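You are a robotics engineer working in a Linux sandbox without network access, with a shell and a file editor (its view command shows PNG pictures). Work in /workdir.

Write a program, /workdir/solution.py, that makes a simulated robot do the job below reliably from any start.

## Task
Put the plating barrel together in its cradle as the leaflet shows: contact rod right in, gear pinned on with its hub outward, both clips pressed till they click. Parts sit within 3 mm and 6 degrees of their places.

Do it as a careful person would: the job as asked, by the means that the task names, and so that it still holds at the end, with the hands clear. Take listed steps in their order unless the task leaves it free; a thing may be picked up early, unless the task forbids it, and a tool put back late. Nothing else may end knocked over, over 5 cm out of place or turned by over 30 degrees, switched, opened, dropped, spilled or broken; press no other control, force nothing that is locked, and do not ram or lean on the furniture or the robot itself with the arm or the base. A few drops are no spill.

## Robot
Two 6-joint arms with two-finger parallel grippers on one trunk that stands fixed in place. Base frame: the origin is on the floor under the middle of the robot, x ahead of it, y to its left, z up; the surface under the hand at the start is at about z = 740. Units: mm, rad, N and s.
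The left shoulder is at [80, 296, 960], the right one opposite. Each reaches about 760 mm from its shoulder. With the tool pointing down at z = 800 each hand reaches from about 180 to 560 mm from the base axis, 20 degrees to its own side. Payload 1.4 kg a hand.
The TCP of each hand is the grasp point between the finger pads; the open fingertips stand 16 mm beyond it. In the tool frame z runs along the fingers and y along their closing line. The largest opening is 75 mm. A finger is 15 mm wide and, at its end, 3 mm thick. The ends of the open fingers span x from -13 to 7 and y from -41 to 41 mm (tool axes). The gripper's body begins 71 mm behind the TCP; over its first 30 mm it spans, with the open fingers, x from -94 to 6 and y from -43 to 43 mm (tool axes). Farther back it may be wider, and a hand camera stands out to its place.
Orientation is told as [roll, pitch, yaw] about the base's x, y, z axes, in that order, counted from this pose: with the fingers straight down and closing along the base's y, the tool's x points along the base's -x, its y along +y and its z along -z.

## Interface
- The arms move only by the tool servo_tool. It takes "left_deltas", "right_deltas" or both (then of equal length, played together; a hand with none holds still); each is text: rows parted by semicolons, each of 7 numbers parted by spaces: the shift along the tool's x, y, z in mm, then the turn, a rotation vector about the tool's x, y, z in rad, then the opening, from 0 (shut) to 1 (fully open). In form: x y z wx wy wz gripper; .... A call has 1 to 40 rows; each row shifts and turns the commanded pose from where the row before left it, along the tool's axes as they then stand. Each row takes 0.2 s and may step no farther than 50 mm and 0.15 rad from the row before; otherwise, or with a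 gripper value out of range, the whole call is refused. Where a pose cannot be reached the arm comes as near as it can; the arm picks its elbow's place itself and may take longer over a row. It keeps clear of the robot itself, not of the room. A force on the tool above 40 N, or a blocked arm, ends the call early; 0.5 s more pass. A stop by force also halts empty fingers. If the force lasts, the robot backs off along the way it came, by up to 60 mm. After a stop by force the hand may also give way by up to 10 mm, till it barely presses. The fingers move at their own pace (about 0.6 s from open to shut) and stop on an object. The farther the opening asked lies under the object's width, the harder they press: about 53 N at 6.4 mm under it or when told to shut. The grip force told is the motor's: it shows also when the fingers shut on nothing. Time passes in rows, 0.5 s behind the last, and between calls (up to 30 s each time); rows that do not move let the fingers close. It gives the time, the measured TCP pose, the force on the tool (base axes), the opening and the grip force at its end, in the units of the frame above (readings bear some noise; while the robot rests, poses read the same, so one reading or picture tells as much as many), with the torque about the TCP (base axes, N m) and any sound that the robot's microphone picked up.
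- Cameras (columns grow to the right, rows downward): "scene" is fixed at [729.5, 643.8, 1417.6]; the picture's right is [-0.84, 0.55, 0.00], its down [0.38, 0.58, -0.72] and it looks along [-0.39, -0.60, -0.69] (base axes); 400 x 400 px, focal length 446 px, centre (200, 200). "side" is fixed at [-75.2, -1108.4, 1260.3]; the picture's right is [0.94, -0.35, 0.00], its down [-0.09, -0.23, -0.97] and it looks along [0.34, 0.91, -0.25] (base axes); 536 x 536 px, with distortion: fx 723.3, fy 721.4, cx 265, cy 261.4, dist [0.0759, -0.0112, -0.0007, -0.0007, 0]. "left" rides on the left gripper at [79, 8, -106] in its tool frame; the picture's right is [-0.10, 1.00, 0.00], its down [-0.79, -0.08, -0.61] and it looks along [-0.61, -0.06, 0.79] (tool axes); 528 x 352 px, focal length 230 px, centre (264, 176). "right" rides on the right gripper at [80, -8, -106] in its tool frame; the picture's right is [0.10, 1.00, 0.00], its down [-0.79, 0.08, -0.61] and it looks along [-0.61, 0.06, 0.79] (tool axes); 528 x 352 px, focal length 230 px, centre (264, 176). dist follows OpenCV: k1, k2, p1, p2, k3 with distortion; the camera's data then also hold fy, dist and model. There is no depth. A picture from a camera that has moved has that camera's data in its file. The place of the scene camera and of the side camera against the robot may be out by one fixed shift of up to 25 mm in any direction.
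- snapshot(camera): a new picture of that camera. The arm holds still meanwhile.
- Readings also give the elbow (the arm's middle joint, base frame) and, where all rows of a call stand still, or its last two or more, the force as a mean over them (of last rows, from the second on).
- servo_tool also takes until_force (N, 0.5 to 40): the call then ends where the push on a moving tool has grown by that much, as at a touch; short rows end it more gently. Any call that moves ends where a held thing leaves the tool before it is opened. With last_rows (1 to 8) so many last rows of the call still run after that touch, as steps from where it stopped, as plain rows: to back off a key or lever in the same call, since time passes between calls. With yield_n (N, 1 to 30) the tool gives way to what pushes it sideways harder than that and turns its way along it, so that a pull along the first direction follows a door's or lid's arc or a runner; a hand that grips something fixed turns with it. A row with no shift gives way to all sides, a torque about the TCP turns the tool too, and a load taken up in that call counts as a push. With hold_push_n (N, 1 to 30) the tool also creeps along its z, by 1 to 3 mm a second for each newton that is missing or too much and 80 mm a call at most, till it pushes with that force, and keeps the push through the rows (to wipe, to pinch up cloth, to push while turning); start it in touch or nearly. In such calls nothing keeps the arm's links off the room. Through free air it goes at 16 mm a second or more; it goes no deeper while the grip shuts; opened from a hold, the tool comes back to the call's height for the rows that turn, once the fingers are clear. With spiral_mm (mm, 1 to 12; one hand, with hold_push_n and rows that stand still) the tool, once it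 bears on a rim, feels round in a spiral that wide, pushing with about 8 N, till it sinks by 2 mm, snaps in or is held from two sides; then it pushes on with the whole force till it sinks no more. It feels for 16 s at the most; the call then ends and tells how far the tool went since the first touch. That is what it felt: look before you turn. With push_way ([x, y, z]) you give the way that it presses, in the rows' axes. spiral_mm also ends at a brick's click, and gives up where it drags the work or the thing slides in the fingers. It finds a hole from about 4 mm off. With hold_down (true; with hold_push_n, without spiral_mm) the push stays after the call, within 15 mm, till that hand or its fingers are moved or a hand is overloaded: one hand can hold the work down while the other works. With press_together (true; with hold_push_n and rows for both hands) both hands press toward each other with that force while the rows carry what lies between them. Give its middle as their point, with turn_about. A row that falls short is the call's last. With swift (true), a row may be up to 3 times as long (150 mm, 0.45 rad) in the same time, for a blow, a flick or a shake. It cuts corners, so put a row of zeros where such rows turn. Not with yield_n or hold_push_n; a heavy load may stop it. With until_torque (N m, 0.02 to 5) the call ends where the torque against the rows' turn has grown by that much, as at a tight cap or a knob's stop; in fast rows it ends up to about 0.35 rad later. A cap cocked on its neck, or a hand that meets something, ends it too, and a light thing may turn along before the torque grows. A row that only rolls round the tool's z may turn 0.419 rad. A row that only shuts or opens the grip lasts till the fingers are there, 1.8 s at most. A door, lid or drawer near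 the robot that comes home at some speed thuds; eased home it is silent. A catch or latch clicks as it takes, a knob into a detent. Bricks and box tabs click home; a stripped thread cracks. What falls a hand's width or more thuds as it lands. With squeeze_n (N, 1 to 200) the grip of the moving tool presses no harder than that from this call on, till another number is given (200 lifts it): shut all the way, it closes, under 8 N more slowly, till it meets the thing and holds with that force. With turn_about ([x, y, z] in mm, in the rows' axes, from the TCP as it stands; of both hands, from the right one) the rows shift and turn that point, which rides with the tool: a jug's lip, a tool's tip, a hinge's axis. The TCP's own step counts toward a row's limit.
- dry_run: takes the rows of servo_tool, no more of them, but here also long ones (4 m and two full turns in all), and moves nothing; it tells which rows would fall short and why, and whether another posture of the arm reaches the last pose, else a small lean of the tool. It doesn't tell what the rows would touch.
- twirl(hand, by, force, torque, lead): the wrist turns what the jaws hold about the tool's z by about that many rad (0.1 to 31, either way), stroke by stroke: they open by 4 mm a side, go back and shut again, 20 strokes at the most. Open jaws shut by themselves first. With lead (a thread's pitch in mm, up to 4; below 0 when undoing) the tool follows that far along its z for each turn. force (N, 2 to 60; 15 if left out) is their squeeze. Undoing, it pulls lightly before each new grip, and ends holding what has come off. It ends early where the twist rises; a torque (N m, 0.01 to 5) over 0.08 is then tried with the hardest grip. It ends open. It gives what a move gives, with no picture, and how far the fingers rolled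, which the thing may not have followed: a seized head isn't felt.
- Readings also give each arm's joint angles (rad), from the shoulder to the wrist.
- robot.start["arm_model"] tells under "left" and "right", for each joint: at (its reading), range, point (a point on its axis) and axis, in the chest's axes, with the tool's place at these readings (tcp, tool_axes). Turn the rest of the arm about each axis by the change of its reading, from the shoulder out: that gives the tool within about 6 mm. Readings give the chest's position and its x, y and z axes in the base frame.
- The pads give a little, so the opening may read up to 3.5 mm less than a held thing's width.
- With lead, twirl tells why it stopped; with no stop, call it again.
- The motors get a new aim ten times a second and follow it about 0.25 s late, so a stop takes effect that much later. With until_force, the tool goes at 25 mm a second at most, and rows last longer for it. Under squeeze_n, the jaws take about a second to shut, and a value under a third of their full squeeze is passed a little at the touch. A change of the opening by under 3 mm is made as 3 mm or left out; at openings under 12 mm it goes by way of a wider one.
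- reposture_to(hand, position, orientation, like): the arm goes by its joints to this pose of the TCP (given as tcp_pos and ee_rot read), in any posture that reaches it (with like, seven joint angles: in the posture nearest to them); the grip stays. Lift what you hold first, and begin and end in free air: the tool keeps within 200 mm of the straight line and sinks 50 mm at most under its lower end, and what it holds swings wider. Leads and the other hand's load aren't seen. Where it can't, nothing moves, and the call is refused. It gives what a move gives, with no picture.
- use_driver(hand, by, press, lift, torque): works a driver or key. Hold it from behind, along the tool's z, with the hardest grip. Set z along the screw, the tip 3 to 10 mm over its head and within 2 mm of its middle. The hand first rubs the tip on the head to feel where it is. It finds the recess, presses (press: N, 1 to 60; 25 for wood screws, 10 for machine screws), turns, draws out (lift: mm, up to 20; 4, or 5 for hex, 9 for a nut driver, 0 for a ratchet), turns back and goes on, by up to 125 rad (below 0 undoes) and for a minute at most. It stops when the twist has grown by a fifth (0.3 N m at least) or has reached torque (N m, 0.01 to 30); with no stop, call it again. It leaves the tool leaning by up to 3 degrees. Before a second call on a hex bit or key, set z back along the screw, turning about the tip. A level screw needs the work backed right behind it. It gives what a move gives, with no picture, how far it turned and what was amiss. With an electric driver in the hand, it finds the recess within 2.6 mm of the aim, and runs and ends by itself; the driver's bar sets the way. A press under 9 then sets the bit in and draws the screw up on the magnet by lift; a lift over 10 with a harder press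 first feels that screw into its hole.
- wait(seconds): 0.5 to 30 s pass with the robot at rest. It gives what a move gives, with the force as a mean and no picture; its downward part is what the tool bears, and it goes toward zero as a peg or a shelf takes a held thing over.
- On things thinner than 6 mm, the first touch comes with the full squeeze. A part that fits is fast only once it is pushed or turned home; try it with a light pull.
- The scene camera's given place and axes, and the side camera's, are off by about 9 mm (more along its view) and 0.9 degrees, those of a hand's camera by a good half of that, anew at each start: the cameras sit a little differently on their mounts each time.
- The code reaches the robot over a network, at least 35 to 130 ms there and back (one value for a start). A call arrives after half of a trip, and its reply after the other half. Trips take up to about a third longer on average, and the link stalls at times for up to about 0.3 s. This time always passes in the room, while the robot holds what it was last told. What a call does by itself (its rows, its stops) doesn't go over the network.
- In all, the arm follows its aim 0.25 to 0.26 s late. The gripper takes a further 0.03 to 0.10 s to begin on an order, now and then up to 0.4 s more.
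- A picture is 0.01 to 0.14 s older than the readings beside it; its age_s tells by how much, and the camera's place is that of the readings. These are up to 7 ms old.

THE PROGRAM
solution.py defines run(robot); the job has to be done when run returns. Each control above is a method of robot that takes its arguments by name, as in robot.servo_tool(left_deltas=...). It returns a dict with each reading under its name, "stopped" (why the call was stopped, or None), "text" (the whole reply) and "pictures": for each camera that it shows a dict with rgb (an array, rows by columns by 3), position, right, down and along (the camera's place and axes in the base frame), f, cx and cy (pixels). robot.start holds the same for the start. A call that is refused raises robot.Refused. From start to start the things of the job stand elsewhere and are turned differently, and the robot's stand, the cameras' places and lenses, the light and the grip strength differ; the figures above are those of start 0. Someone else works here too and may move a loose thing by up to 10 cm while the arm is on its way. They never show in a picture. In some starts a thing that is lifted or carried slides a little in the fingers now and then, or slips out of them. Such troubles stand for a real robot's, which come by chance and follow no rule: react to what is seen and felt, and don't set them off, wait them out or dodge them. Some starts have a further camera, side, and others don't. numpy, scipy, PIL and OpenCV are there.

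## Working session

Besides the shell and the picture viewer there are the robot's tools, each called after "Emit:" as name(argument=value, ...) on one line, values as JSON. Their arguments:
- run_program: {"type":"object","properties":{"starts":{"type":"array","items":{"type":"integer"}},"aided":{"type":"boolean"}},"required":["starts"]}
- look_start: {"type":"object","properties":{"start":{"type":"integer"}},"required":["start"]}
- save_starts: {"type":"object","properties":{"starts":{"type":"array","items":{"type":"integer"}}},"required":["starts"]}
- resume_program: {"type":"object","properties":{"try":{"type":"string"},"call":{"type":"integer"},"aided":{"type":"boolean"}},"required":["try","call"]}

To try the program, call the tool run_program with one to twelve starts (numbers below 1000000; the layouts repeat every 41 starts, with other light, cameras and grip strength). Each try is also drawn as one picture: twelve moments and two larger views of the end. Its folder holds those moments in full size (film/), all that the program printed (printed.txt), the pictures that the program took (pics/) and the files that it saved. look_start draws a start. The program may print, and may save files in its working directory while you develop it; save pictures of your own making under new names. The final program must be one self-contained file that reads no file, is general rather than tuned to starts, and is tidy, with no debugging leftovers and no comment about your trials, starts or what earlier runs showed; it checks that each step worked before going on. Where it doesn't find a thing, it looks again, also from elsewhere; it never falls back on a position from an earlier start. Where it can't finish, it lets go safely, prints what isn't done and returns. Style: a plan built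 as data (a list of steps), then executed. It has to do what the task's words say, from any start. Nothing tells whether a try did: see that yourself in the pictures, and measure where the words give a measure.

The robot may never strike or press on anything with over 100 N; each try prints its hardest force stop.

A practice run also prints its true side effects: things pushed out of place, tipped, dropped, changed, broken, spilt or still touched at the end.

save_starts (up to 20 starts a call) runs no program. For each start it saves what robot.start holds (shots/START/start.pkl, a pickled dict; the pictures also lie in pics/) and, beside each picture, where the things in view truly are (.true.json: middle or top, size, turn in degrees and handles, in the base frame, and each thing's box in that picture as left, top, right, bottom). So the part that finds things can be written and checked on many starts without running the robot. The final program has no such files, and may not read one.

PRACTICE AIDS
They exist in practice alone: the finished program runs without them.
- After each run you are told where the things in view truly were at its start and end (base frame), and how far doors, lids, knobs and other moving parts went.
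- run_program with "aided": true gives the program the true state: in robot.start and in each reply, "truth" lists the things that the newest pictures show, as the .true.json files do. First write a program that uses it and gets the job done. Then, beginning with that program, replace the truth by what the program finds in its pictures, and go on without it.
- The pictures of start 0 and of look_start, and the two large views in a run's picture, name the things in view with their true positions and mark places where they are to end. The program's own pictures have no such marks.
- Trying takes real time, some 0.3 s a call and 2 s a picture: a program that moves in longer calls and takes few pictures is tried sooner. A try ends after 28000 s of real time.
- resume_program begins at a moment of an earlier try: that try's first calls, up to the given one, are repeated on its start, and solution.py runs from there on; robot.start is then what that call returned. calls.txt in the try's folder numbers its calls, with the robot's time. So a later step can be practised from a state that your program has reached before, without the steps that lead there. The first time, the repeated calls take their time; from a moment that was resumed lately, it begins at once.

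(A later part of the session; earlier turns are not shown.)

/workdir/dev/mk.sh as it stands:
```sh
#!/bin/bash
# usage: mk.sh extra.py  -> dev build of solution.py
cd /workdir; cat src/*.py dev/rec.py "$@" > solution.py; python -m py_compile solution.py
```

```bash
cd /workdir && cat src/g_look.py src/h_plan.py
```

```text
def from_above(steepness):
    return lambda directions: -np.abs(directions[:, 2] - steepness)


class Looker(Mover):
    """Finds the drum, by it the errors of the arms and of their cameras, and then the loose parts."""

    def __init__(self, robot):
        super().__init__(robot)
        self.sights = [Sight(arm, robot.start["pictures"][hand]) for hand, arm in self.arms.items()]
        self.drum, self.hints = None, []
        unknown = blocks(((200, 1200), (-900, 900), (TABLE, TABLE + 130)))
        unknown.solid([(x, y, z) for x, z in ((510, TABLE), (1200, TABLE), (1200, 1660)) for y in (-900, 900)])
        self.fixtures["unknown"] = (unknown, HERE)

    def snap(self, arm):
        return Sight(arm, self.robot.snapshot(camera=arm.hand)["pictures"][arm.hand])

    def in_the_way(self, but=()):
        """The things that are known well enough to count as covers."""
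        fixed = [each for name, each in self.fixtures.items() if name not in ("robot", "unknown", *but)]
        return fixed + [(thing.kind.shape, thing.pose) for thing in self.things
                        if thing.trust > 0.2 and thing.state != "held" and thing not in but]

    def vantages(self, arm, target, distances, margin, count=1500):
        """Free postures in which the hand's camera has the target clear of the fingers, and the camera's poses."""
        draw = self.random.uniform
        turns = (spin(2, draw(-np.pi, np.pi, count)) @ spin(0, self.random.normal(0, 0.35, count))
                 @ spin(1, draw(-0.9, 0.7, count)) @ DOWN @ arm.mount)
        rays = unit(np.c_[draw(-0.25, 0.25, count), draw(-0.42, -0.2, count), np.ones(count)])
        turns[:, :3, 3] = target
        cameras = turns @ shift(-rays * draw(*distances, (count, 1)))
        postures, reach = arm.reach(cameras @ inv(arm.mount))
        good = (reach > 0.12) & (postures[:, 2] > -1.1)
        good[good] = self.room(arm, postures[good], 75, alone=not self.other(arm).thing) > margin
        return postures[good], cameras[good]

    def take(self, arm):
        """Make way for this arm, unless the other is at work."""
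        if not self.other(arm).thing:
            self.park(self.other(arm))

    def look_at(self, target, distances, liking, but=()):
        """Take a picture of the target with a free hand; liking rates the directions from the target to the camera."""
        blockers, choices = self.in_the_way(but), []
        blockers += [(gripper_shape(arm.side, arm.width), arm.tool()) for arm in self.arms.values() if arm.thing]
        for arm in [arm for arm in self.arms.values() if not arm.thing]:
            postures, cameras = self.vantages(arm, target, distances, 24)
            merits = (liking(unit(cameras[:, :3, 3] - target)) + self.random.normal(0, 0.04, len(cameras))
                      - 0.06 * np.abs(postures - arm.posture).max(1) + 0.1 * arm.side * np.tanh((target[1] - self.drum[1, 3]) / 100))
            for k in np.argsort(-merits)[:60]:
                eye = cameras[k, :3, 3]
                if not any(shape.hides(put(inv(pose), eye), put(inv(pose), target[None]))[0] for shape, pose in blockers):
                    choices.append((merits[k], arm, postures[k]))
                    break
        if not choices:
            return self.look_at(target, 1.3 * np.array(distances), liking, but) if distances[0] < 250 else None
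        _, arm, posture = max(choices, key=lambda choice: choice[0])
        self.take(arm)
        arm.opening = 75
        self.travel(arm, posture)
        return self.snap(arm)

    # ---- the drum and the arms' errors

    def seat_camera(self, arm):
        """Where the camera sits on the hand, from the fingers in its pictures."""
        pictures = [s.picture for s in self.sights if s.arm is arm and s.width > 74]
        edges = gripper_shape(arm.side, 75)
        edges.solids = []
        nominal = inv(nominal_mount(arm.side))
        moves = shift(*combos(np.arange(-12, 12.1, 1.5), np.arange(-12, 12.1, 1.5), np.arange(-21, 22, 3)))
        guesses = [inv(arm.mount)] + pictures[-1].search(edges, nominal, moves, keep=2)
        fits = [Fit(edges, pictures, (), guess, nominal, sure(8, 8, 8, 0.008, 0.008, 0.008), BLURS) for guess in guesses]
        arm.mount = inv(max(fits, key=lambda fit: fit.quality).pose)

    def spot_drum(self, sight, places, reach):
        prior = sure(*[reach] * 3, *[reach / 600] * 3)
        fit = max((sight.fit(DRUM, place, sight.covers(), prior, reach, (4, *BLURS)) for place in places),
                  key=lambda fit: fit.quality * min(1, fit.amount / 100))
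        if fit.quality > 0.37 and fit.amount > 100:
            sight.drum = fit
        return sight.drum

    def calibrate(self):
        """The drum's place and the arms' errors that best explain all sights of the drum."""
        groups = []
        for arm in self.arms.values():
            seen = [s for s in self.sights if s.arm is arm and s.drum]
            spread = [np.linalg.inv(s.drum.information + sure(*[9] * 3, *[0.05] * 3))
                      + np.diag(np.square([0.4] * 3 + [0.002] * 3)) for s in seen]
            groups.append((arm, np.array([s.posture for s in seen]), np.array([s.drum.pose for s in seen]), spread))

        def unpack(x):
            return shift(x[36], x[37], TABLE + 68) @ spin(2, x[38]), x[:36].reshape(2, 18) * Arm.DOUBT

        def misses(x):
            drum, errors = unpack(x)
            out = [x[:36]]
            for (arm, postures, views, spread), e in zip(groups, errors):
                if len(views):
                    miss = untwist(inv(arm.frames(postures, e)[-1] @ arm.mount @ views) @ drum)
                    out.append(np.linalg.solve(np.linalg.cholesky(spread), miss[..., None]).ravel())
            return np.concatenate(out)

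        guess = np.r_[np.concatenate([arm.errors / Arm.DOUBT for arm in self.arms.values()]), self.drum[:2, 3], 0]
        self.drum, errors = unpack(least_squares(misses, guess, loss="soft_l1", f_scale=2.5, x_scale="jac").x)
        for arm, e in zip(self.arms.values(), errors):
            arm.errors = e
        self.fixtures.update(drum=(DRUM, self.drum), jig=(JIG, self.drum))

    def find_drum(self):
        middle = (490, 50, TABLE + 68)
        places = shift(*combos((-95, 0, 95), (-100, 0, 100), [0])) @ shift(middle)
        for attempt in range(6):
            arm = self.arms[HANDS[attempt % 2]]
            postures, cameras = self.vantages(arm, middle, (340, 400), 40)
            steep = unit(cameras[:, :3, 3] - middle)[:, 2]
            self.take(arm)
            self.travel(arm, postures[np.argmax(steep - 0.15 * np.abs(postures - arm.posture).max(1))], 40)
            sight = self.snap(arm)
            self.sights.append(sight)
            self.seat_camera(arm)
            if self.spot_drum(sight, places, 60):
                self.drum = sight.camera @ sight.drum.pose
                self.calibrate()
                unknown = blocks(((-300, 600), (-900, 900), (-68, 22)))
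                unknown.solid([(x, y, z) for x, z in ((130, -68), (325, 200), (600, 200), (600, -68)) for y in (-330, 330)])
                self.fixtures["unknown"] = (unknown, self.drum)
                return
        raise Trouble("the drum was not found")

    def learn_arm(self, arm, wanted=7):
        """Look at the drum in very different postures."""
        self.take(arm)
        for attempt in range(wanted + 5):
            seen = [s.posture for s in self.sights if s.arm is arm and s.drum]
            if len(seen) >= wanted:
                break
            margin = 25 if len(seen) > 2 else 45
            postures, _ = self.vantages(arm, self.drum[:3, 3], (210, 330), margin)
            novelty = np.linalg.norm((postures[:, None] - np.array(seen or [arm.posture])) * [3, 2, 2, 1, 1.5, 0.7], axis=2)
            effort = np.abs(postures - arm.posture).max(1)
            self.travel(arm, postures[np.argmax(np.minimum(novelty.min(1), 2.2) * bool(seen) - 0.35 * effort)], margin)
            self.sights.append(self.snap(arm))
            if not seen:
                self.seat_camera(arm)
            if self.spot_drum(self.sights[-1], [self.drum], 20 if len(seen) > 2 else 45):
                self.calibrate()
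        if len(seen) < 4:
            raise Trouble(f"the {arm.hand} camera did not show the drum")
        self.seat_camera(arm)
        self.calibrate()
        self.learn_cast(arm)

    def learn_cast(self, arm):
        """The chroma that this camera gives to the lit parts of the drum."""
        points, samples = put(self.drum, np.c_[tuple(combos(range(-21, 22, 7), range(-66, 67, 6), (0, 20, 45)))]), []
        for sight in self.sights:
            if sight.arm is arm and sight.drum:
                pixels = sight.picture.project(put(inv(sight.camera), points[sight.shows(points, sight.covers())]))
                light = sight.picture.at(sight.picture.rgb, pixels).max(1)
                samples.append(sight.picture.at(sight.picture.chroma, pixels)[(light > np.median(light)) & (light < 245)])
        arm.cast = np.median(np.vstack(samples), 0)

    def find_leaflet(self):
        """The leaflet is only an obstacle. Without a clear sight of it, all the room behind the drum counts as one."""
        x, y, yaw = combos(np.arange(125, 200, 4), np.arange(-130, 131, 5), np.arange(-5, 6) * DEG)
        poses, marks, total = self.drum @ shift(x, y, -68) @ spin(2, yaw), 0, 0
        for sight in self.sights:
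            back = inv(sight.camera)
            points, _, normals, weights = sight.picture.outline(LEAFLET, back @ poses[len(poses) // 2],
                                                                sight.covers(self.in_the_way()))
            if len(points) > 10:
                marks += weights.sum() * sight.picture.agreement(sight.picture.project(put(back @ poses, points)),
                                                                 normals, weights, 2.5)
                total += weights.sum()
        if np.max(marks) > 0.3 * total:
            self.fixtures["leaflet"] = (LEAFLET, poses[np.argmax(marks)])
        else:
            behind = Shape(8.0)
            behind.solid(put(poses[np.abs(x - 145) < 2], np.vstack(LEAFLET.hulls)).reshape(-1, 3).round())
            self.fixtures["leaflet"] = (behind, HERE)

    # ---- the loose parts

    def on_table(self, point):
        x, y, _ = put(inv(self.drum), point)
        return -200 < x < 400 and -560 < y < 340

    def scan(self, sight, kinds):
        """Bring the places of the loose parts of these kinds up to date from one picture."""
        for kind in kinds:
            things = [thing for thing in self.things if thing.kind is kind and thing.state == "loose"]
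            covers = sight.covers(self.in_the_way(things), 2.0) if things else None
            for thing in things:
                if thing.pose is not None and sight.distance(thing.middle) < 330:
                    mark, pose = sight.judge(kind, thing.pose, covers, 5)
                    if mark > FAIR:
                        self.note(thing, sight, mark, pose)
                    elif sight.shows(put(thing.pose, kind.marks), covers).mean() > 0.8:
                        thing.trust *= 0.4
            for patch in sight.leads(kind, covers) if things else ():
                place = sight.on_level(patch, TABLE + 10).mean(0)
                known = any(thing.sight is sight and sight.explains(kind, thing.pose, patch) > 0.6 for thing in things)
                if known and sight.distance(place) > 250 or not self.on_table(place):
                    continue
                mark, pose = sight.recognise(kind, kind.rests[0], patch, covers)
                for rest in kind.rests[1:] if any(thing.upset for thing in things) else ():
                    other, lying = sight.recognise(kind, rest, patch, covers)
                    if other > 1.15 * mark:
                        mark, pose = other / 1.1, lying
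                if mark > FAIR:
                    near = [thing for thing in things if thing.pose is not None
                            and np.linalg.norm(thing.middle - put(pose, kind.middle)) < 0.45 * kind.size]
                    self.note(min(near or things, key=lambda thing: thing.trust), sight, mark, pose, True)
                elif mark > FAINT and not known:
                    self.hints.append((mark, kind, place))

    def note(self, thing, sight, mark, pose, rival=False):
        trust = mark * min(1, 240 / sight.distance(pose[:3, 3])) ** 0.5
        if trust > thing.trust * (1 if rival or thing.sight is sight else 0.85):
            thing.pose, thing.trust, thing.sight = pose, trust, sight
            kind = thing.kind
            if kind.holder and abs(pose[2, 3] - TABLE - kind.rests[0][2, 3]) < 3.5 and not thing.moved:
                self.fixtures[kind.name + " holder"] = (kind.holder, pose)

    def search(self, missing, near=None, looks=16):
        """Look over the table, first around the place given and by turns at hints, while missing() lists any kinds."""
        spots = put(self.drum, np.c_[tuple(combos(range(-165, 300, 25), range(-480, 320, 25), [-58]))])
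        centre, width = (put(self.drum, (0, -50, 0)), (170, 270)) if near is None else (near, (110, 110))
        unseen = 1 / (1 + (((spots - centre)[:, :2] / width) ** 2).sum(1)) ** 2
        unseen[clearance(spots[:, None], 0, [(*self.fixtures[name], 0) for name in ("drum", "leaflet")]) < 8] = 0
        close, visited = np.linalg.norm(spots[:, None] - spots, axis=2) < 110, []
        for look in range(looks):
            if not missing():
                break
            best = np.argmax((close @ unseen) * (unseen > 0.3 * unseen.max()))
            hints = [(mark, place) for mark, kind, place in self.hints
                     if kind in missing() and all(np.linalg.norm(place - other) > 40 for other in visited)]
            if hints and look % 2 == (near is None):
                visited.append(max(hints, key=lambda hint: hint[0])[1])
                sight = self.look_at(visited[-1], (160, 230), from_above(0.92))
            else:
                sight = self.look_at(spots[best], (220, 300), from_above(0.95))
                unseen[close[best]] *= 0.8 if sight else 0.2
            if sight:
                self.scan(sight, KINDS)
                rays = spots - sight.camera[:3, 3]
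                plain = (np.linalg.norm(rays, axis=1) < 380) & (unit(rays)[:, 2] < -0.6)
                unseen[plain & sight.shows(spots, sight.covers(self.in_the_way(), 6))] *= 0.12
        self.hints.clear()

    def survey(self):
        self.find_drum()
        for arm in self.arms.values():
            self.learn_arm(arm)
        self.find_leaflet()
        self.sights.clear()
        self.search(lambda: [thing.kind for thing in self.things if thing.trust < FAIR], looks=10)
        del self.fixtures["unknown"]

    def locate(self, kind):
        """A loose part of this kind, freshly seen from close by."""
        things = [thing for thing in self.things if thing.kind is kind and thing.state == "loose"]

        def likeliest():
            return max(things, key=lambda thing: thing.trust)

        def missing():
            return [kind] * int(likeliest().trust < 0.15)

        for _ in range(6):
            if missing():
                lost = likeliest()
                lost.upset = True
                self.search(missing, None if lost.pose is None else lost.middle)
            if missing():
                break
            thing, reach = likeliest(), 120 + 0.5 * kind.size
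            self.hints.clear()
            sight = self.look_at(thing.middle, (reach, reach + 50), from_above(0.75 if kind is BAFFLE else 0.92), things)
            if sight:
                for each in things:
                    each.trust = min(each.trust, FAIR)
                self.scan(sight, [kind] + [other for other in KINDS if other is not kind])
                if likeliest().sight is sight and likeliest().trust > FAIR:
                    thing = likeliest()
                    thing.pose = sight.tell_apart(kind, thing.pose, sight.covers(self.in_the_way([thing])))
                    return thing
            thing.trust *= 0.75
        raise Trouble(f"the {kind.name} was not found")


# ---------------------------------------------------------------- choosing hands and grips

@dataclass(eq=False)
class Choice:
    merit: float
    arm: Arm
    grip: int             # the number of one of the part's grips
    goal: np.ndarray      # the part's pose: in the drum's frame for a seat, in the room's for the table


class Planner(Looker):
    HOVER = 26.0    # the distance from the mouth to which they are carried
    SPARE = 11.0    # by so much the fingers are opened wider than a part

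    def fitness(self, arm, ways, widths, but, close=()):
        """How well the arm can go through each row of tool poses; minus infinity where it cannot."""
        if len(ways) > 1500:
            halves = zip(np.array_split(ways, 2), np.array_split(widths, 2))
            return np.concatenate([self.fitness(arm, *half, but, close) for half in halves])
        postures, reach = arm.reach(ways)
        reach, merits = reach.min(1), np.full(len(ways), -np.inf)
        good = (reach > 0.07) & (np.abs(np.diff(postures, axis=1)).max((1, 2)) < 0.7) & (postures[..., 2].min(1) > -1.2)
        for width in np.unique(widths[good]):
            some = np.flatnonzero(good & (widths == width))
            some = some[self.room(arm, postures[some], width, but=but, alone=True).min(1) > 0.3]
            wide = self.room(arm, postures[some], width, but=(*but, *close), alone=True).min(1)
            merits[some] = 0.6 + 0.45 * np.log(np.minimum(1, reach[some] / 0.3)) + 0.1 * np.minimum(wide, 10)
        return merits

    def on_the_table(self, arm, thing, tools, widths):
        """The fitness of tool poses for taking the thing up, or for setting it down."""
        ways = shift(0, 0, np.array([0, 15, thing.lift])) @ tools[:, None]
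        return self.fitness(arm, ways, widths + self.SPARE, [thing], ["table", thing.kind.name + " holder"])

    def at_the_seat(self, arm, thing, step):
        """For each grip the best fitness for putting the part in, and the seat's turn that gives it."""
        kind = thing.kind
        seats = step.seat @ kind.turns
        usable = np.flatnonzero(np.isfinite(kind.shorts))
        depths = np.linspace(kind.shorts[usable], step.entry + self.HOVER, 3).T
        ways = self.drum @ shift(-depths[..., None] * step.way) @ (seats[:, None] @ kind.grips[usable])[:, :, None]
        ways = ways.reshape(-1, 3, 4, 4)
        close = ["drum"] + [other for other in self.things if other.state == "placed"]
        merits = np.full((len(seats), len(kind.grips)), -np.inf)
        merits[:, usable] = self.fitness(arm, ways, np.tile(kind.widths[usable] + 7, len(seats)), [thing], close).reshape(len(seats), -1)
        return merits.max(0), seats[merits.argmax(0)]

    def choose(self, thing, step):
        """The best hand and grip to put the thing in; else to set it down where one will do. True for the former."""
        kind = thing.kind
        options = [(arm, self.on_the_table(arm, thing, thing.pose @ kind.grips, kind.widths) - kind.costs,
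                    *self.at_the_seat(arm, thing, step)) for arm in self.arms.values()]
        choices = []
        for arm, taking, placing, seats in options:
            merits = taking + placing + self.random.normal(0, 0.02, len(taking))
            k = merits.argmax()
            choices.append(Choice(merits[k], arm, k, seats[k]))
        direct = max(choices, key=lambda choice: choice.merit)
        if direct.merit > 0.3:
            return direct, True
        detour = self.detour(thing, options)
        if detour.merit > direct.merit + 0.8 and (thing.detours < 2 or direct.merit == -np.inf):
            return detour, False
        if direct.merit == -np.inf:
            raise Trouble(f"no hand can take the {kind.name}")
        return direct, True

    def free_places(self, thing, rest, count):
        """Poses on the table, in front of the drum or beside it, well away from other things."""
        draw = self.random.uniform
        poses = (self.drum @ shift(draw(-140, 100, 3000), draw(-300, 280, 3000), -68) @ spin(2, draw(-np.pi, np.pi, 3000))
                 @ shift(-put(rest, thing.kind.middle) * [1, 1, 0]) @ rest)
        balls = put(poses, thing.kind.balls[:, :3])
        inside = put(inv(self.drum), balls.reshape(-1, 3)).reshape(balls.shape)
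        free = clearance(balls, 2.0, self.obstacles([thing])) > 18
        return poses[free & (inside[..., 0].min(1) > -155) & (inside[..., 1].max(1) < 295)][:count]

    def detour(self, thing, options):
        """A way to set the thing down elsewhere, so that it can be taken anew and put in."""
        kind, best = thing.kind, Choice(-np.inf, None, 0, None)

        def few(merits, rest, count):
            balls = hand_balls(30)
            lowest = (put(rest @ kind.grips, balls[:, :3])[..., 2] - balls[:, 3]).min(1)
            merits = np.where(lowest > 0.3, merits, -np.inf) + self.random.normal(0, 0.25, len(merits))
            return [k for k in np.argsort(-merits)[:count] if merits[k] > -np.inf]

        def best_for(arm, poses, grips, merits):
            pose, grip = combos(np.arange(len(poses)), np.array(grips, int))
            table = self.on_the_table(arm, thing, poses[pose] @ kind.grips[grip], kind.widths[grip]) + merits[grip]
            table = table.reshape(len(poses), -1)
            return table.max(1), np.array(grips)[table.argmax(1)]

        for rest in kind.rests[bool(kind.holder):]:
            poses = self.free_places(thing, rest, 200)
            again = np.full(len(poses), -np.inf)
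            for arm, _, placing, _ in options:
                grips = few(placing - kind.costs, rest, 24)
                if grips and len(poses):
                    again = np.maximum(again, best_for(arm, poses, grips, placing - kind.costs)[0])
            poses, again = poses[again > -np.inf], again[again > -np.inf]
            for arm, taking, _, _ in options:
                grips = few(taking, rest, 24)
                if grips and len(poses):
                    merits, grips = best_for(arm, poses, grips, taking)
                    merits = np.minimum(merits, again) + 0.2 * again
                    k = merits.argmax()
                    if merits[k] > best.merit:
                        best = Choice(merits[k], arm, grips[k], poses[k])
        return best
```

```bash
cd /workdir && cat src/i_handle.py src/j_assemble.py
```

```text
# ---------------------------------------------------------------- taking parts up and setting them down

class Handler(Planner):
    PADS = np.array([0.0, 0.0, 10.0])

    def miss(self, arm, tool, point):
        return put(tool, point) - put(arm.tool(), point)

    def back_out(self, arm):
        """Leave a tight place by the straight way that was noted on going in."""
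        way_out, arm.way_out = arm.way_out, None
        if way_out is not None:
            way = between(arm.frames(arm.aimed)[-1], way_out, 12)
            for tool in way[arm.reach(way)[1] > 0.02][-1:]:
                self.glide(arm, tool)

    def relax(self, arm):
        """Stop pressing on anything."""
        arm.trim = np.zeros(6)
        self.follow(arm, np.array([arm.posture]), rest=1)

    def lower(self, arm, tool, point):
        """Come down to a pose from above; gives how far above it the hand was held up."""
        self.aim(arm, shift(0, 0, 20) @ tool, point, tries=2)
        for height in (13, 7, 3, 0):
            goal = shift(0, 0, height) @ tool
            self.glide(arm, goal, rest=0)
            lag = -self.miss(arm, goal, point)[2]
            if lag + 0.5 * arm.force[2] > 5.3:
                break
            self.correct(arm, goal, point, EZ)
        return height + lag

    def take_up(self, thing, choice):
        arm, kind = choice.arm, thing.kind
        grip, width = kind.grips[choice.grip], kind.widths[choice.grip]
        above = arm.reach(shift(0, 0, LIFT) @ thing.pose @ grip)[0]
        self.take(arm)
        arm.opening = next((wide for wide in (75, 60, 45) if wide > width + self.SPARE
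                            and self.room(arm, above[None], wide, but=[thing])[0] > 6), width + self.SPARE)
        self.travel(arm, above)
        sight = self.snap(arm)
        covers = sight.covers(self.in_the_way([thing]))
        mark, pose = sight.judge(kind, thing.pose, covers, 6)
        pose = sight.tell_apart(kind, pose, covers)
        far, turn = gap(pose, thing.pose)
        if mark < 0.2 or far > 8 or turn > 0.3:
            thing.trust *= 0.5
            self.scan(sight, [kind])
            raise Trouble(f"the {kind.name} is not where it was")
        thing.pose = pose
        tool = shift(0, 0, -0.8) @ pose @ grip
        arm.opening, arm.way_out = width + self.SPARE, shift(0, 0, thing.lift) @ tool
        if self.lower(arm, tool, self.PADS) > 4.5:
            raise Trouble(f"the fingers met something above the {kind.name}")
        x, _, z = inv(grip)[:3, :3] @ inv(pose)[:3, :3] @ self.miss(arm, pose @ grip, self.PADS)
        self.grip(arm, 0)
        thing.moved = True
        if not (max(width - 4.5, 1.5) < arm.width < width + 2.5 or np.isinf(kind.shorts[choice.grip]) and 8 < arm.width < 53):
            self.grip(arm, max(width + self.SPARE, arm.width + 6))
            raise Trouble(f"the fingers missed the {kind.name}")
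        thing.state, arm.thing, arm.held, arm.gripped = "held", thing, shift(x, 0, z) @ inv(grip), arm.width
        self.back_out(arm)
        thing.lift = LIFT

    def fit_held(self, sight, arm, tool, covers, prior, sideways=(0,)):
        """Fit a part that may have slid along the pads; tool is the hand's frame as this camera sees it."""
        kind, view = arm.thing.kind, tool @ arm.held
        x, y, z, turn = combos(np.arange(-9, 9.1, 1.5), sideways, np.arange(-6, 12.1, 1.5), np.arange(-0.4, 0.41, 0.025))
        slides = tool @ shift(x, y, z) @ about(self.PADS, spin(1, turn)) @ inv(tool)
        fits = [Fit(kind.shape, sight.picture, covers, guess, guess, prior, BLURS)
                for guess in [view] + sight.picture.search(kind.shape, view, slides, covers)]
        slid = [np.linalg.norm(put(fit.pose, kind.marks) - put(view, kind.marks), axis=1).mean() for fit in fits]
        marks = [sight.rate(kind, fit, covers) for fit in fits]
        best = np.argmax(marks * (1 - 0.2 * np.tanh(np.array(slid) / 6)))
        return marks[best], fits[best]

    def see_held(self, sight):
        """Bring the part's pose in the hand up to date."""
        arm = sight.arm
        prior = turned(sure(2, 0.6, 2, 0.025, 0.05, 0.025), shift(-self.PADS) @ arm.held)
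        mark, fit = self.fit_held(sight, arm, inv(arm.mount), sight.covers(self.in_the_way(), 0.0), prior)
        if mark > 0.2:
            arm.held = arm.mount @ fit.pose

    def let_go(self, arm, state, trust):
        """Open the fingers as far as there is room, and back out; the part stays where it is."""
        thing = arm.thing
        self.relax(arm)
        opening = next((arm.width + spare for spare in (20, 15, 11)
                        if self.room(arm, arm.posture[None], arm.width + spare + 3, but=[thing, "table"])[0] > 0), arm.width + 7)
        thing.pose, thing.state, thing.trust, arm.thing = arm.tool() @ arm.held, state, trust, None
        self.grip(arm, opening)
        self.back_out(arm)

    def set_down(self, arm, pose):
        self.travel(arm, arm.reach(shift(0, 0, LIFT) @ pose @ inv(arm.held))[0])
        if arm.thing.kind is not BAFFLE:
            self.see_held(self.snap(arm))
        tool = shift(0, 0, -1) @ pose @ inv(arm.held)
        arm.way_out = shift(0, 0, LIFT) @ tool
        self.lower(arm, tool, self.PADS)
        self.let_go(arm, "loose", 0.4)

    def put_away(self, arm):
        """Set the held part down where it came from, or else on a free place that suits the hold."""
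        thing, kind = arm.thing, arm.thing.kind
        poses = np.concatenate([self.free_places(thing, rest, 400) for rest in kind.rests[bool(kind.holder):]])
        origin = self.fixtures.get(kind.name + " holder", (None, thing.pose))[1]
        poses = np.concatenate([[origin], poses @ kind.turns[self.random.integers(len(kind.turns), size=len(poses))]])
        merits = self.on_the_table(arm, thing, poses @ inv(arm.held), np.full(len(poses), arm.gripped))
        merits[0] += 1 if origin[2, 3] < TABLE + 50 else -1
        self.set_down(arm, poses[merits.argmax()])

    def recover(self):
        """After trouble: note what was lost, and bring the hands into free air."""
        reply = self.robot.wait(seconds=0.8)
        for arm in self.arms.values():
            arm.read(reply)
            if arm.thing and arm.width < min(5, arm.gripped / 2):
                thing, arm.thing = arm.thing, None
                fallen = put(arm.tool() @ arm.held, thing.kind.middle)
                thing.pose, thing.state, thing.trust = shift(fallen[0], fallen[1], TABLE) @ thing.kind.rests[-1], "loose", 0.0
            try:
                self.back_out(arm)
            except Trouble as trouble:
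                print(trouble)


# ---------------------------------------------------------------- putting parts in

@dataclass(eq=False)
class Course:
    """The straight way on which a hand brings what it holds, or its fingertips, to a step's seat."""

    arm: Arm
    step: Step
    seat: np.ndarray          # where the held frame ends, in the drum's frame
    tip: np.ndarray           # the point that leads, in the held frame
    drum: np.ndarray          # the drum's pose as this hand last saw it
    askew: float = 0.0
    aside: np.ndarray = 0.0
    told: float = 0.0         # the depth last commanded

    def tool(self, depth):
        along = shift(self.aside - np.multiply.outer(depth, self.step.way))
        return self.drum @ along @ spin(2, self.askew) @ self.seat @ inv(self.arm.held)

    @property
    def point(self):
        return put(self.arm.held, self.tip)

    @property
    def way(self):
        return self.drum[:3, :3] @ self.step.way

    @property
    def reached(self):
        return (put(self.tool(0), self.point) - put(self.arm.tool(), self.point)) @ self.way

    @property
    def push(self):
        return -self.arm.force @ self.way


class Assembler(Handler):
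    TRIES = 8
    FEELERS = np.array([(0, 1), (0, -1), (1, 0), (-1, 0), (1, 1), (-1, -1), (-1, 1), (1, -1), (0, 2), (0, -2), (2, 0), (-2, 0)])

    def __init__(self, robot):
        super().__init__(robot)
        self.done = {}

    def see_drum(self, sight, step):
        """The drum's frame as this picture shows it; for a clip, by the door's ribs between which it goes."""
        held = [(arm.thing.kind.shape, arm.tool() @ arm.held) for arm in self.arms.values() if arm.thing]
        held += [(gripper_shape(arm.side, arm.width), arm.tool()) for arm in self.arms.values() if arm is not sight.arm]
        covers = sight.covers(self.in_the_way(["drum"]) + held, 0.8)
        fit = sight.fit(DRUM, self.drum, covers, sure(2, 2, 2, 0.01, 0.01, 0.01), 4)
        drum = sight.camera @ fit.pose if fit.quality > 0.25 and fit.amount > 40 else self.drum
        for under, door in self.done.items():
            if step.clicks and door.kind is DOOR:
                covers = sight.covers(self.in_the_way(["drum", door]) + held, 0.8)
                view, prior = inv(sight.camera) @ drum @ under.seat, sure(0.4, 2.5, 0.4, 0.003, 0.003, 0.008)
                fit = max((Fit(RIBS, sight.picture, covers, view @ shift(0, y, 0), view, prior, BLURS[2:])
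                           for y in np.linspace(-3, 3, 7)), key=lambda each: sight.rate(DOOR, each, covers))
                if fit.quality > 0.2:
                    drum = sight.camera @ fit.pose @ inv(under.seat)
        return drum

    def watch(self, arm, step, drum):
        """Let the other hand see, from two sides, how the held part stands to the drum; corrects the hold by that."""
        kind = arm.thing.kind
        part, known = inv(drum) @ arm.tool() @ arm.held, None
        doubt = turned(sure(2.5, 2.5, 2.5, 0.025, 0.04, 0.025), shift(-self.PADS) @ arm.held)
        target, closing = put(arm.tool() @ arm.held, kind.tip), arm.tool()[:3, 1]
        liking = lambda directions: np.abs(directions @ closing) + 0.4 * np.minimum(directions[:, 2], 0.5)
        for _ in range(2):
            sight = self.look_at(target, (170, 270), liking)
            if sight is None:
                break
            seen = self.see_drum(sight, step)
            tool = seen @ part @ inv(arm.held)
            others = [(shape, seen @ inv(self.drum) @ pose) for shape, pose in self.in_the_way()]
            covers = sight.covers(others + [(gripper_shape(arm.side, arm.width), tool)], 1.5)
            if known is None:
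                mark, fit = self.fit_held(sight, arm, inv(sight.camera) @ tool, covers, doubt, (-2.5, 0, 2.5))
            else:
                fit = sight.fit(kind.shape, seen @ part, covers, known, 4, rate=lambda each: sight.rate(kind, each, covers))
                mark = sight.rate(kind, fit, covers)
            if mark > 0.25:
                part = inv(seen) @ sight.camera @ fit.pose
                known = np.linalg.inv(np.linalg.inv(doubt + fit.information) + np.diag(np.square([0.4] * 3 + [0.003] * 3)))
                avoided = np.c_[step.way, unit(sight.camera[:3, 3] - target)]
                liking = lambda directions: -((directions @ avoided) ** 2).sum(1)
        arm.held = inv(arm.tool()) @ drum @ part
        self.park(self.other(arm))

    def measure(self, course):
        """Bring the hold and the drum's pose up to date with the hand's own camera."""
        sight = self.snap(course.arm)
        if course.arm.thing and not course.step.watched:
            self.see_held(sight)
        course.drum = self.see_drum(sight, course.step)

    def move(self, course, depth, tries=0, free=np.zeros(3)):
        course.told = depth
        if tries:
            self.aim(course.arm, course.tool(depth), course.point, 0.7, tries, free)
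        else:
            self.glide(course.arm, course.tool(depth), rest=0)

    def line_up(self, course, short, watched):
        """Measure close before the mouth, and come into line with it."""
        arm, step = course.arm, course.step
        self.move(course, step.entry + 13, 1)
        self.measure(course)
        if watched:
            self.watch(arm, step, course.drum)
        postures, reach = arm.reach(course.tool(np.linspace(short, step.entry, 3)))
        if reach.min() < 0.02 or self.room(arm, postures, arm.width, but=[arm.thing], alone=True).min() < -4:
            raise Trouble(f"the {step.kind.name} has slid in the fingers")
        if not watched:
            self.move(course, step.entry + 7, 2)
            course.drum = self.see_drum(self.snap(arm), step)
        self.move(course, step.entry + 5, 4)

    def advance(self, course, end):
        """Go on in strides to a depth; false if something holds the hand up before it."""
        mouth = course.step.slot if course.step.askew and not course.askew else course.step.entry
        while course.reached > end:
            stride = 2.5 if course.reached > mouth - 5 else np.clip(course.reached - end, 2.5, 8)
            self.move(course, course.told - stride)
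            inside = course.reached < mouth - 3
            if 0.5 * (course.reached - course.told) + 0.25 * course.push > (4.6 if inside else 3.4):
                break
            self.correct(course.arm, course.tool(course.told), course.point, course.way, 2.0 * inside)
        return course.reached <= end

    def push_home(self, course):
        """Push with the step's force; false if a click was due and did not come."""
        step = course.step
        if step.clicks:
            self.measure(course)
            self.move(course, 4, 4)
            self.advance(course, 2)
        while course.push < step.force and course.reached - course.told < 5 + 0.65 * step.force:
            if step.clicks and self.clicked or course.told < -12 - step.force:
                break
            self.move(course, course.told - 3.5)
        return self.clicked or not step.clicks

    def feel_in(self, course, end, feelers, home=False):
        """Advance to a depth, and there push the part home; where it is held up, try a little to the side."""
        across = np.array([EX, np.cross(course.step.way, -EX)]) * course.step.play
        stuck, middle, self.clicked = np.inf, course.aside, False
        for feeler in [None, *feelers]:
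            if feeler is not None:
                stuck = min(stuck, course.reached)
                course.aside = middle + feeler @ across
                self.move(course, max(stuck, 0) + 6, 1, course.way)
            if self.advance(course, end) and (not home or self.push_home(course)):
                return True
        return False

    def straighten(self, course):
        """Turn a part that has passed the mouth askew into line with its slot."""
        for course.askew in (course.askew / 2, 0.0):
            self.move(course, course.step.slot + 7, 1)
        course.aside = 0.0
        course.arm.way_out = course.tool(course.step.entry + self.HOVER)

    def in_line(self, course):
        """Whether the hand's camera shows the part on the line of its slot, and not beside it."""
        part = inv(self.see_drum(self.snap(course.arm), course.step)) @ course.arm.tool() @ course.arm.held
        return abs(put(part, course.step.kind.heel[0])[1] - course.seat[1, 3]) < 3.2

    def put_in(self, arm, step, seat, short):
        """Bring the held part to its seat, or as near as its grip allows, and let go."""
        hover = step.entry + self.HOVER
        course = Course(arm, step, seat, step.kind.tip, self.drum, step.askew * np.array([1, -1, 0.6, -0.6, 0]))
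        postures, reach = arm.reach(course.tool(hover))
        roomy = self.room(arm, postures, arm.width, alone=True) > 5
        course.askew = course.askew[np.argmax(np.minimum(reach, 0.3) * roomy + np.abs(course.askew))]
        self.travel(arm, arm.reach(course.tool(hover))[0])
        arm.way_out, entered = course.tool(hover), False
        for attempt in range(3):
            course.aside, feelers = 0.0, self.FEELERS[:4 + 4 * attempt]
            if entered:
                self.move(course, step.slot + 7, 1)
            else:
                self.line_up(course, short, step.watched or attempt > 0)
            if step.askew and not entered:
                entered = self.feel_in(course, step.entry - 6, feelers)
                if not entered:
                    continue
                self.straighten(course)
            if entered:
                self.measure(course)
                self.move(course, step.slot + 5, 3)
            if self.feel_in(course, short + min(4, step.entry / 2), feelers, not short) and (not entered or self.in_line(course)):
                arm.way_out = course.tool(max(short + 32, min(step.entry, 45)))
                self.let_go(arm, "placed", 1.0)
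                return
        raise Trouble(f"the {step.kind.name} would not go in")

    def inspect(self, step, thing):
        """Look at a part that was put in; gives its pose in the drum's frame, or None if it is not seen there."""
        kind = step.kind
        highest = put(self.drum @ step.seat, np.vstack(kind.shape.hulls))[:, 2].max()
        top = np.r_[put(self.drum @ step.seat, kind.heel[0])[:2], highest + 2]
        sight = self.look_at(top, (150, 200), lambda directions: np.abs(directions) @ step.view, [thing])
        if sight is None:
            return None
        drum = self.see_drum(sight, step)
        others = [(DRUM, drum)] + [(other.kind.shape, drum @ inv(self.drum) @ other.pose)
                                   for other in self.done.values() if other is not thing]
        covers, back = sight.covers(others, -0.3), inv(sight.camera) @ drum
        prior = turned(sure(*(0.7 + 3 * np.abs(step.way)), 0.03, 0.03, 0.03), frame(step.seat[:3, :3], np.zeros(3)))
        found = []
        for depth in np.arange(0, min(step.entry + 5, 64), 3.0):
            view = back @ shift(-depth * step.way) @ step.seat
            fit = Fit(kind.shape, sight.picture, covers, view, view, prior, (2, 1.2, 0.7, 0.5))
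            found.append((sight.rate(kind, fit, covers) * (1 if depth else 1.1), inv(back) @ fit.pose))
        mark, pose = max(found, key=lambda each: each[0])
        return pose if mark > 0.2 else None

    def press(self, step, thing, depth):
        """Push a part home with the fingertips."""
        heel, opening = step.kind.heel
        rolls, leans = combos(np.arange(24) * 15 * DEG, np.arange(-42, 73, 6) * DEG)
        facing = frame(np.c_[EX, np.cross(step.way, EX), step.way], put(step.seat, heel))
        seats = facing @ spin(2, rolls) @ spin(1, -leans)
        holds = shift(np.where(leans > 0, 7.0, -6.5) * np.minimum(1, np.abs(leans) / 0.1), 0, 16.2)
        ways = self.drum @ shift(-np.outer([0, depth + 4, depth + self.HOVER], step.way)) @ (seats @ inv(holds))[:, None]
        close = ["drum"] + list(self.done.values())
        merits = [self.fitness(arm, ways, np.full(len(ways), opening), [thing], close) - np.abs(leans - 0.2)
                  for arm in self.arms.values()]
        hand, k = np.unravel_index(np.argmax(merits), (2, len(ways)))
        if merits[hand][k] == -np.inf:
            raise Trouble(f"no hand can press the {step.kind.name}")
        arm = self.arms[HANDS[hand]]
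        course = Course(arm, step, seats[k], np.zeros(3), self.drum)
        self.take(arm)
        arm.opening, arm.held = opening, holds[k]
        arm.way_out = course.tool(depth + self.HOVER)
        self.travel(arm, arm.reach(arm.way_out)[0])
        self.measure(course)
        self.move(course, depth + 6, 3)
        self.advance(course, 3)
        self.push_home(course)
        self.back_out(arm)

    def settle(self, step, thing):
        """See that a part that was put in is home. If it isn't, press it, or else leave it to be taken anew."""
        pressed = 0
        for _ in range(6):
            pose = self.inspect(step, thing)
            if pose is None:
                continue
            thing.pose = self.drum @ pose
            depth = (step.seat - pose)[:3, 3] @ step.way
            tilt = np.linalg.norm(np.cross(untwist(pose @ inv(step.seat))[3:], step.way))
            if depth < (2.8 if pressed else 1.9) and tilt < 0.09:
                return
            if pressed == 3:
                break
            if depth > 1:
                self.press(step, thing, depth)
                pressed += 1
        if pose is None:
            thing.state, thing.trust = "loose", 0.0
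        elif step.way[2]:
            thing.state, thing.trust, thing.lift = "loose", 0.4, max(LIFT, step.entry + 15)
        raise Trouble(f"the {step.kind.name} is not in its place")

    def carry_out(self, step):
        thing = None
        for _ in range(self.TRIES):
            try:
                for arm in self.arms.values():
                    if arm.thing:
                        self.put_away(arm)
                while thing is None or thing.state != "placed":
                    thing = self.locate(step.kind)
                    choice, direct = self.choose(thing, step)
                    self.take_up(thing, choice)
                    if direct:
                        self.put_in(choice.arm, step, choice.goal, step.kind.shorts[choice.grip])
                    else:
                        thing.detours += 1
                        self.set_down(choice.arm, choice.goal)
                if not step.clicks:
                    self.settle(step, thing)
                self.done[step] = thing
                return
            except TROUBLES as trouble:
                print(f"{step.name}: {trouble}")
                self.recover()
        raise Trouble(f"gave up on the {step.kind.name}")

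    def finish(self):
        """Set down what is still held and take the hands away."""
        for arm in self.arms.values():
            for _ in range(2):
                try:
                    if arm.thing:
                        self.put_away(arm)
                    self.park(arm)
                    break
                except TROUBLES as trouble:
                    print(trouble)
                    self.recover()


def run(robot):
    assembler = Assembler(robot)
    try:
        assembler.survey()
        for step in PLAN:
            assembler.carry_out(step)
    except TROUBLES as trouble:
        print(trouble)
    assembler.finish()
    undone = [step.name for step in PLAN if step not in assembler.done]
    print("Not done: " + "; ".join(undone) if undone else "The barrel is put together.")
```

```bash
cd /workdir && dev/mk.sh dev/x4.py && cat dev/rec.py
```

```text
# development only: records every call
import pickle as _pk,time as _tm
np.set_printoptions(suppress=True,precision=2,linewidth=200)
class Rec:
    def __init__(s,robot):
        s._r=robot;s.start=robot.start;s.Refused=robot.Refused;s.log=[];s.notes=[];s.t=0;s.truth={};s._t(robot.start)
    def _t(s,r):
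        names={t['name'] for t in r.get('truth') or []}
        for n in names:
            L=[t for t in r['truth'] if t['name']==n]
            if len(L)>=len(s.truth.get(n,[])): s.truth[n]=L
    def __getattr__(s,name):
        def call(**kw):
            r=getattr(s._r,name)(**kw);s.t=r.get('t',s.t);s._t(r)
            k=dict(r)
            if name!='snapshot': k.pop('pictures',None)
            s.log.append((name,kw,k));return r
        return call
    def note(s,**kw): s.notes.append(dict(n=len(s.log),**kw))
    def save(s): _pk.dump(dict(start=s.start,log=s.log,notes=s.notes),open('log.pkl','wb'))
```

Emit:
run_program(starts=[14,2,9,1,3,5,22], aided=true)

```text
start 14: the program ran to its end; ended at 746 s after 403 calls; force stops 0; side effects: none; picture: runs/015_start14/film.png
truly, at the start (base frame, mm): baffle plate middle [375.0, 80.0, 785.0], turned -90.0 degrees; contact rod middle [595.0, 124.0, 755.0], turned 90.0 degrees; drive gear middle [445.0, -182.0, 749.0], turned 95.0 degrees; lock pin middle [598.0, -129.0, 746.0], turned 179.0 degrees; barrel door middle [506.0, 151.0, 753.0], turned 75.0 degrees; door clip middle [388.0, -262.0, 755.0], turned -70.0 degrees; door clip middle [457.0, -319.0, 755.0], turned -56.0 degrees; barrel drum middle [495.0, -63.0, 814.0], turned -90.0 degrees
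truly, at the end (base frame, mm): baffle plate middle [495.0, -50.0, 812.0], turned -132.0 degrees; contact rod middle [495.0, -7.0, 808.0], turned -122.0 degrees; drive gear middle [495.0, -147.0, 808.0], turned 0.0 degrees; lock pin middle [495.0, -162.0, 813.0], turned 166.0 degrees; barrel door middle [495.0, -50.0, 867.0], turned 90.0 degrees; door clip middle [495.0, -6.0, 868.0], turned -90.0 degrees; door clip middle [494.0, -96.0, 868.0], turned -90.0 degrees
The barrel is put together.
t 746 cpu 75 MB 457

start 2: the program ran to its end; ended at 1030 s after 586 calls; force stops 0; side effects: none; picture: runs/015_start2/film.png
truly, at the start (base frame, mm): baffle plate middle [325.0, 130.0, 785.0], turned -90.0 degrees; contact rod middle [545.0, 174.0, 755.0], turned 90.0 degrees; drive gear middle [295.0, -168.0, 749.0], turned 33.0 degrees; lock pin middle [381.0, -192.0, 746.0], turned 85.0 degrees; barrel door middle [294.0, -33.0, 753.0], turned 99.0 degrees; door clip middle [447.0, -178.0, 755.0], turned -149.0 degrees; door clip middle [450.0, -304.0, 755.0], turned -67.0 degrees; barrel drum middle [445.0, -13.0, 814.0], turned -90.0 degrees
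truly, at the end (base frame, mm): baffle plate middle [444.0, 1.0, 812.0], turned -97.0 degrees; contact rod middle [444.0, 44.0, 808.0], turned -169.0 degrees; drive gear middle [444.0, -94.0, 808.0], turned 180.0 degrees; lock pin middle [444.0, -111.0, 813.0], turned 174.0 degrees; barrel door middle [444.0, 0.0, 867.0], turned 90.0 degrees; door clip middle [444.0, -45.0, 867.0], turned -90.0 degrees; door clip middle [444.0, 45.0, 867.0], turned -91.0 degrees
The barrel is put together.
t 1030 cpu 86 MB 481

start 9: the program ran to its end; ended at 805 s after 443 calls; force stops 0; side effects: none; picture: runs/015_start9/film.png
truly, at the start (base frame, mm): baffle plate middle [425.0, 130.0, 785.0], turned -90.0 degrees; contact rod middle [645.0, 174.0, 755.0], turned 90.0 degrees; drive gear middle [527.0, -185.0, 749.0], turned -105.0 degrees; lock pin middle [671.0, -115.0, 746.0], turned -11.0 degrees; barrel door middle [415.0, -75.0, 753.0], turned 148.0 degrees; door clip middle [616.0, -182.0, 755.0], turned 16.0 degrees; door clip middle [504.0, -295.0, 755.0], turned 174.0 degrees; barrel drum middle [545.0, -13.0, 814.0], turned -90.0 degrees
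truly, at the end (base frame, mm): contact rod middle [546.0, 44.0, 808.0], turned -178.0 degrees; drive gear middle [546.0, -95.0, 808.0], turned -180.0 degrees; lock pin middle [546.0, -111.0, 813.0], turned -173.0 degrees; barrel door middle [546.0, 0.0, 867.0], turned 90.0 degrees; door clip middle [546.0, 45.0, 867.0], turned 90.0 degrees; door clip middle [546.0, -45.0, 867.0], turned 90.0 degrees
The barrel is put together.
t 805 cpu 70 MB 458

start 1: the program ran to its end; ended at 1068 s after 623 calls; force stops 0; side effects: none; picture: runs/015_start1/film.png
truly, at the start (base frame, mm): baffle plate middle [375.0, 230.0, 785.0], turned -90.0 degrees; contact rod middle [595.0, 274.0, 755.0], turned 90.0 degrees; drive gear middle [367.0, -92.0, 749.0], turned 155.0 degrees; lock pin middle [577.0, -33.0, 746.0], turned -29.0 degrees; barrel door middle [355.0, 56.0, 753.0], turned 89.0 degrees; door clip middle [470.0, -70.0, 755.0], turned 131.0 degrees; door clip middle [547.0, -211.0, 755.0], turned -159.0 degrees
truly, at the end (base frame, mm): baffle plate middle [496.0, 100.0, 812.0], turned -96.0 degrees; contact rod middle [495.0, 144.0, 808.0], turned -2.0 degrees; drive gear middle [495.0, 5.0, 808.0], turned 0.0 degrees; lock pin middle [495.0, -12.0, 813.0], turned -168.0 degrees; barrel door middle [495.0, 100.0, 867.0], turned 90.0 degrees; door clip middle [495.0, 55.0, 867.0], turned 90.0 degrees; door clip middle [548.0, -211.0, 755.0], turned -158.0 degrees
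baffle into its slot: the baffle would not go in
clip at the rod's end: the fingers met something above the clip
clip at the rod's end: the fingers met something above the clip
clip at the rod's end: the fingers met something above the clip
clip at the rod's end: the fingers met something above the clip
clip at the rod's end: the fingers met something above the clip
clip at the rod's end: the fingers met something above the clip
clip at the rod's end: the fingers met something above the clip
clip at the rod's end: the fingers met something above the clip
gave up on the clip
Not done: clip at the rod's end
t 1068 cpu 110 MB 444

start 3: the program ran to its end; ended at 664 s after 401 calls; force stops 0; side effects: none; picture: runs/015_start3/film.png
truly, at the start (base frame, mm): baffle plate middle [325.0, 230.0, 785.0], turned -90.0 degrees; contact rod middle [545.0, 273.0, 755.0], turned 90.0 degrees; drive gear middle [312.0, -6.0, 749.0], turned -126.0 degrees; lock pin middle [467.0, -185.0, 746.0], turned -62.0 degrees; barrel door middle [412.0, 318.0, 753.0], turned 158.0 degrees; door clip middle [456.0, -131.0, 755.0], turned 59.0 degrees; door clip middle [384.0, -100.0, 755.0], turned -141.0 degrees; barrel drum middle [445.0, 87.0, 814.0], turned -90.0 degrees; barrel leaflet middle [700.0, 131.0, 873.0], turned -93.0 degrees
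truly, at the end (base frame, mm): baffle plate middle [446.0, 100.0, 812.0], turned -113.0 degrees; contact rod middle [447.0, 144.0, 808.0], turned -173.0 degrees; drive gear middle [445.0, 6.0, 808.0], turned 178.0 degrees; lock pin middle [445.0, -11.0, 813.0], turned -170.0 degrees; barrel door middle [446.0, 100.0, 867.0], turned 90.0 degrees; door clip middle [446.0, 145.0, 867.0], turned 90.0 degrees; door clip middle [446.0, 55.0, 867.0], turned -91.0 degrees
The barrel is put together.
t 664 cpu 53 MB 401

start 5: the program ran to its end; ended at 905 s after 579 calls; force stops 1, the hardest at 40 N; side effects: none; picture: runs/015_start5/film.png
truly, at the start (base frame, mm): baffle plate middle [275.0, 180.0, 785.0], turned -90.0 degrees; contact rod middle [495.0, 224.0, 755.0], turned 90.0 degrees; drive gear middle [292.0, -202.0, 749.0], turned -4.0 degrees; lock pin middle [587.0, -191.0, 746.0], turned -155.0 degrees; barrel door middle [504.0, -5.0, 753.0], turned -102.0 degrees; door clip middle [376.0, -138.0, 755.0], turned 28.0 degrees; door clip middle [443.0, -141.0, 755.0], turned 161.0 degrees; barrel drum middle [395.0, 37.0, 814.0], turned -90.0 degrees; barrel leaflet middle [671.0, 86.0, 873.0], turned -92.0 degrees
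truly, at the end (base frame, mm): baffle plate middle [396.0, 51.0, 812.0], turned -96.0 degrees; contact rod middle [395.0, 95.0, 808.0], turned -6.0 degrees; drive gear middle [396.0, -44.0, 808.0], turned -28.0 degrees; lock pin middle [396.0, -60.0, 813.0], turned -168.0 degrees; barrel door middle [396.0, 51.0, 867.0], turned -90.0 degrees; door clip middle [396.0, 6.0, 867.0], turned 90.0 degrees; door clip middle [396.0, 96.0, 867.0], turned -91.0 degrees
clip at the rod's end: the right arm stopped short (stopped in row 2 (right hand): the force on the tool passed its limit at 40 N (the readings are from after the stop); the commanded pose is now the measured one)
The barrel is put together.
t 904 cpu 76 MB 441

start 22: the program ran to its end; ended at 929 s after 690 calls; force stops 7, the hardest at 56 N; side effects: barrel drum tipped; barrel baffle is still touched; picture: runs/015_start22/film.png
truly, at the start (base frame, mm): baffle plate middle [325.0, 280.0, 785.0], turned -90.0 degrees; contact rod middle [545.0, 323.0, 755.0], turned 90.0 degrees; drive gear middle [347.0, -99.0, 749.0], turned 67.0 degrees; lock pin middle [547.0, 64.0, 746.0], turned -126.0 degrees; barrel door middle [330.0, 153.0, 753.0], turned -111.0 degrees; door clip middle [408.0, -17.0, 755.0], turned 48.0 degrees; door clip middle [481.0, -40.0, 755.0], turned -86.0 degrees; barrel drum middle [445.0, 137.0, 814.0], turned -90.0 degrees; barrel leaflet middle [706.0, 125.0, 873.0], turned -91.0 degrees
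truly, at the end (base frame, mm): baffle plate middle [322.0, 276.0, 811.0], turned 145.0 degrees; contact rod middle [545.0, 323.0, 755.0], turned 90.0 degrees; drive gear middle [347.0, -99.0, 749.0], turned 67.0 degrees; lock pin middle [547.0, 64.0, 746.0], turned -126.0 degrees; barrel door middle [330.0, 153.0, 753.0], turned -111.0 degrees; door clip middle [408.0, -17.0, 755.0], turned 48.0 degrees; door clip middle [481.0, -40.0, 755.0], turned -86.0 degrees; barrel drum middle [441.0, 138.0, 820.0], turned -88.0 degrees; barrel leaflet middle [706.0, 125.0, 873.0], turned -91.0 degrees
baffle into its slot: the baffle would not go in
baffle into its slot: the baffle would not go in
baffle into its slot: the baffle would not go in
baffle into its slot: the left arm stopped short (stopped in row 2 (left hand): the force on the tool passed its limit at 43 N (the readings are from after the stop); the commanded pose is now the measured one)
baffle into its slot: the left arm stopped short (stopped in row 5 (left hand): the force on the tool passed its limit at 51 N (the readings are from after the stop); the commanded pose is now the measured one)
baffle into its slot: the left arm stopped short (stopped in row 2 (left hand): the force on the tool passed its limit at 56 N (the readings are from after the stop); the commanded pose is now the measured one)
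baffle into its slot: the left arm stopped short (stopped in row 5 (left hand): the force on the tool passed its limit at 52 N (the readings are from after the stop); the commanded pose is now the measured one)
baffle into its slot: the left arm stopped short (stopped in row 2 (left hand): the force on the tool passed its limit at 47 N (the readings are from after the stop); the commanded pose is now the measured one)
gave up on the baffle
the left arm stopped short (stopped in row 5 (left hand): the force on the tool passed its limit at 53 N (the readings are from after the stop); the commanded pose is now the measured one)
the left arm stopped short (stopped in row 2 (left hand): the force on the tool passed its limit at 55 N (the readings are from after the stop); the commanded pose is now the measured one)
Not done: baffle into its slot; contact rod right in; gear onto the shaft, hub outward; pin through the shaft; door onto the collar; clip at the gear's end; clip at the rod's end
t 929 cpu 53 MB 356
```

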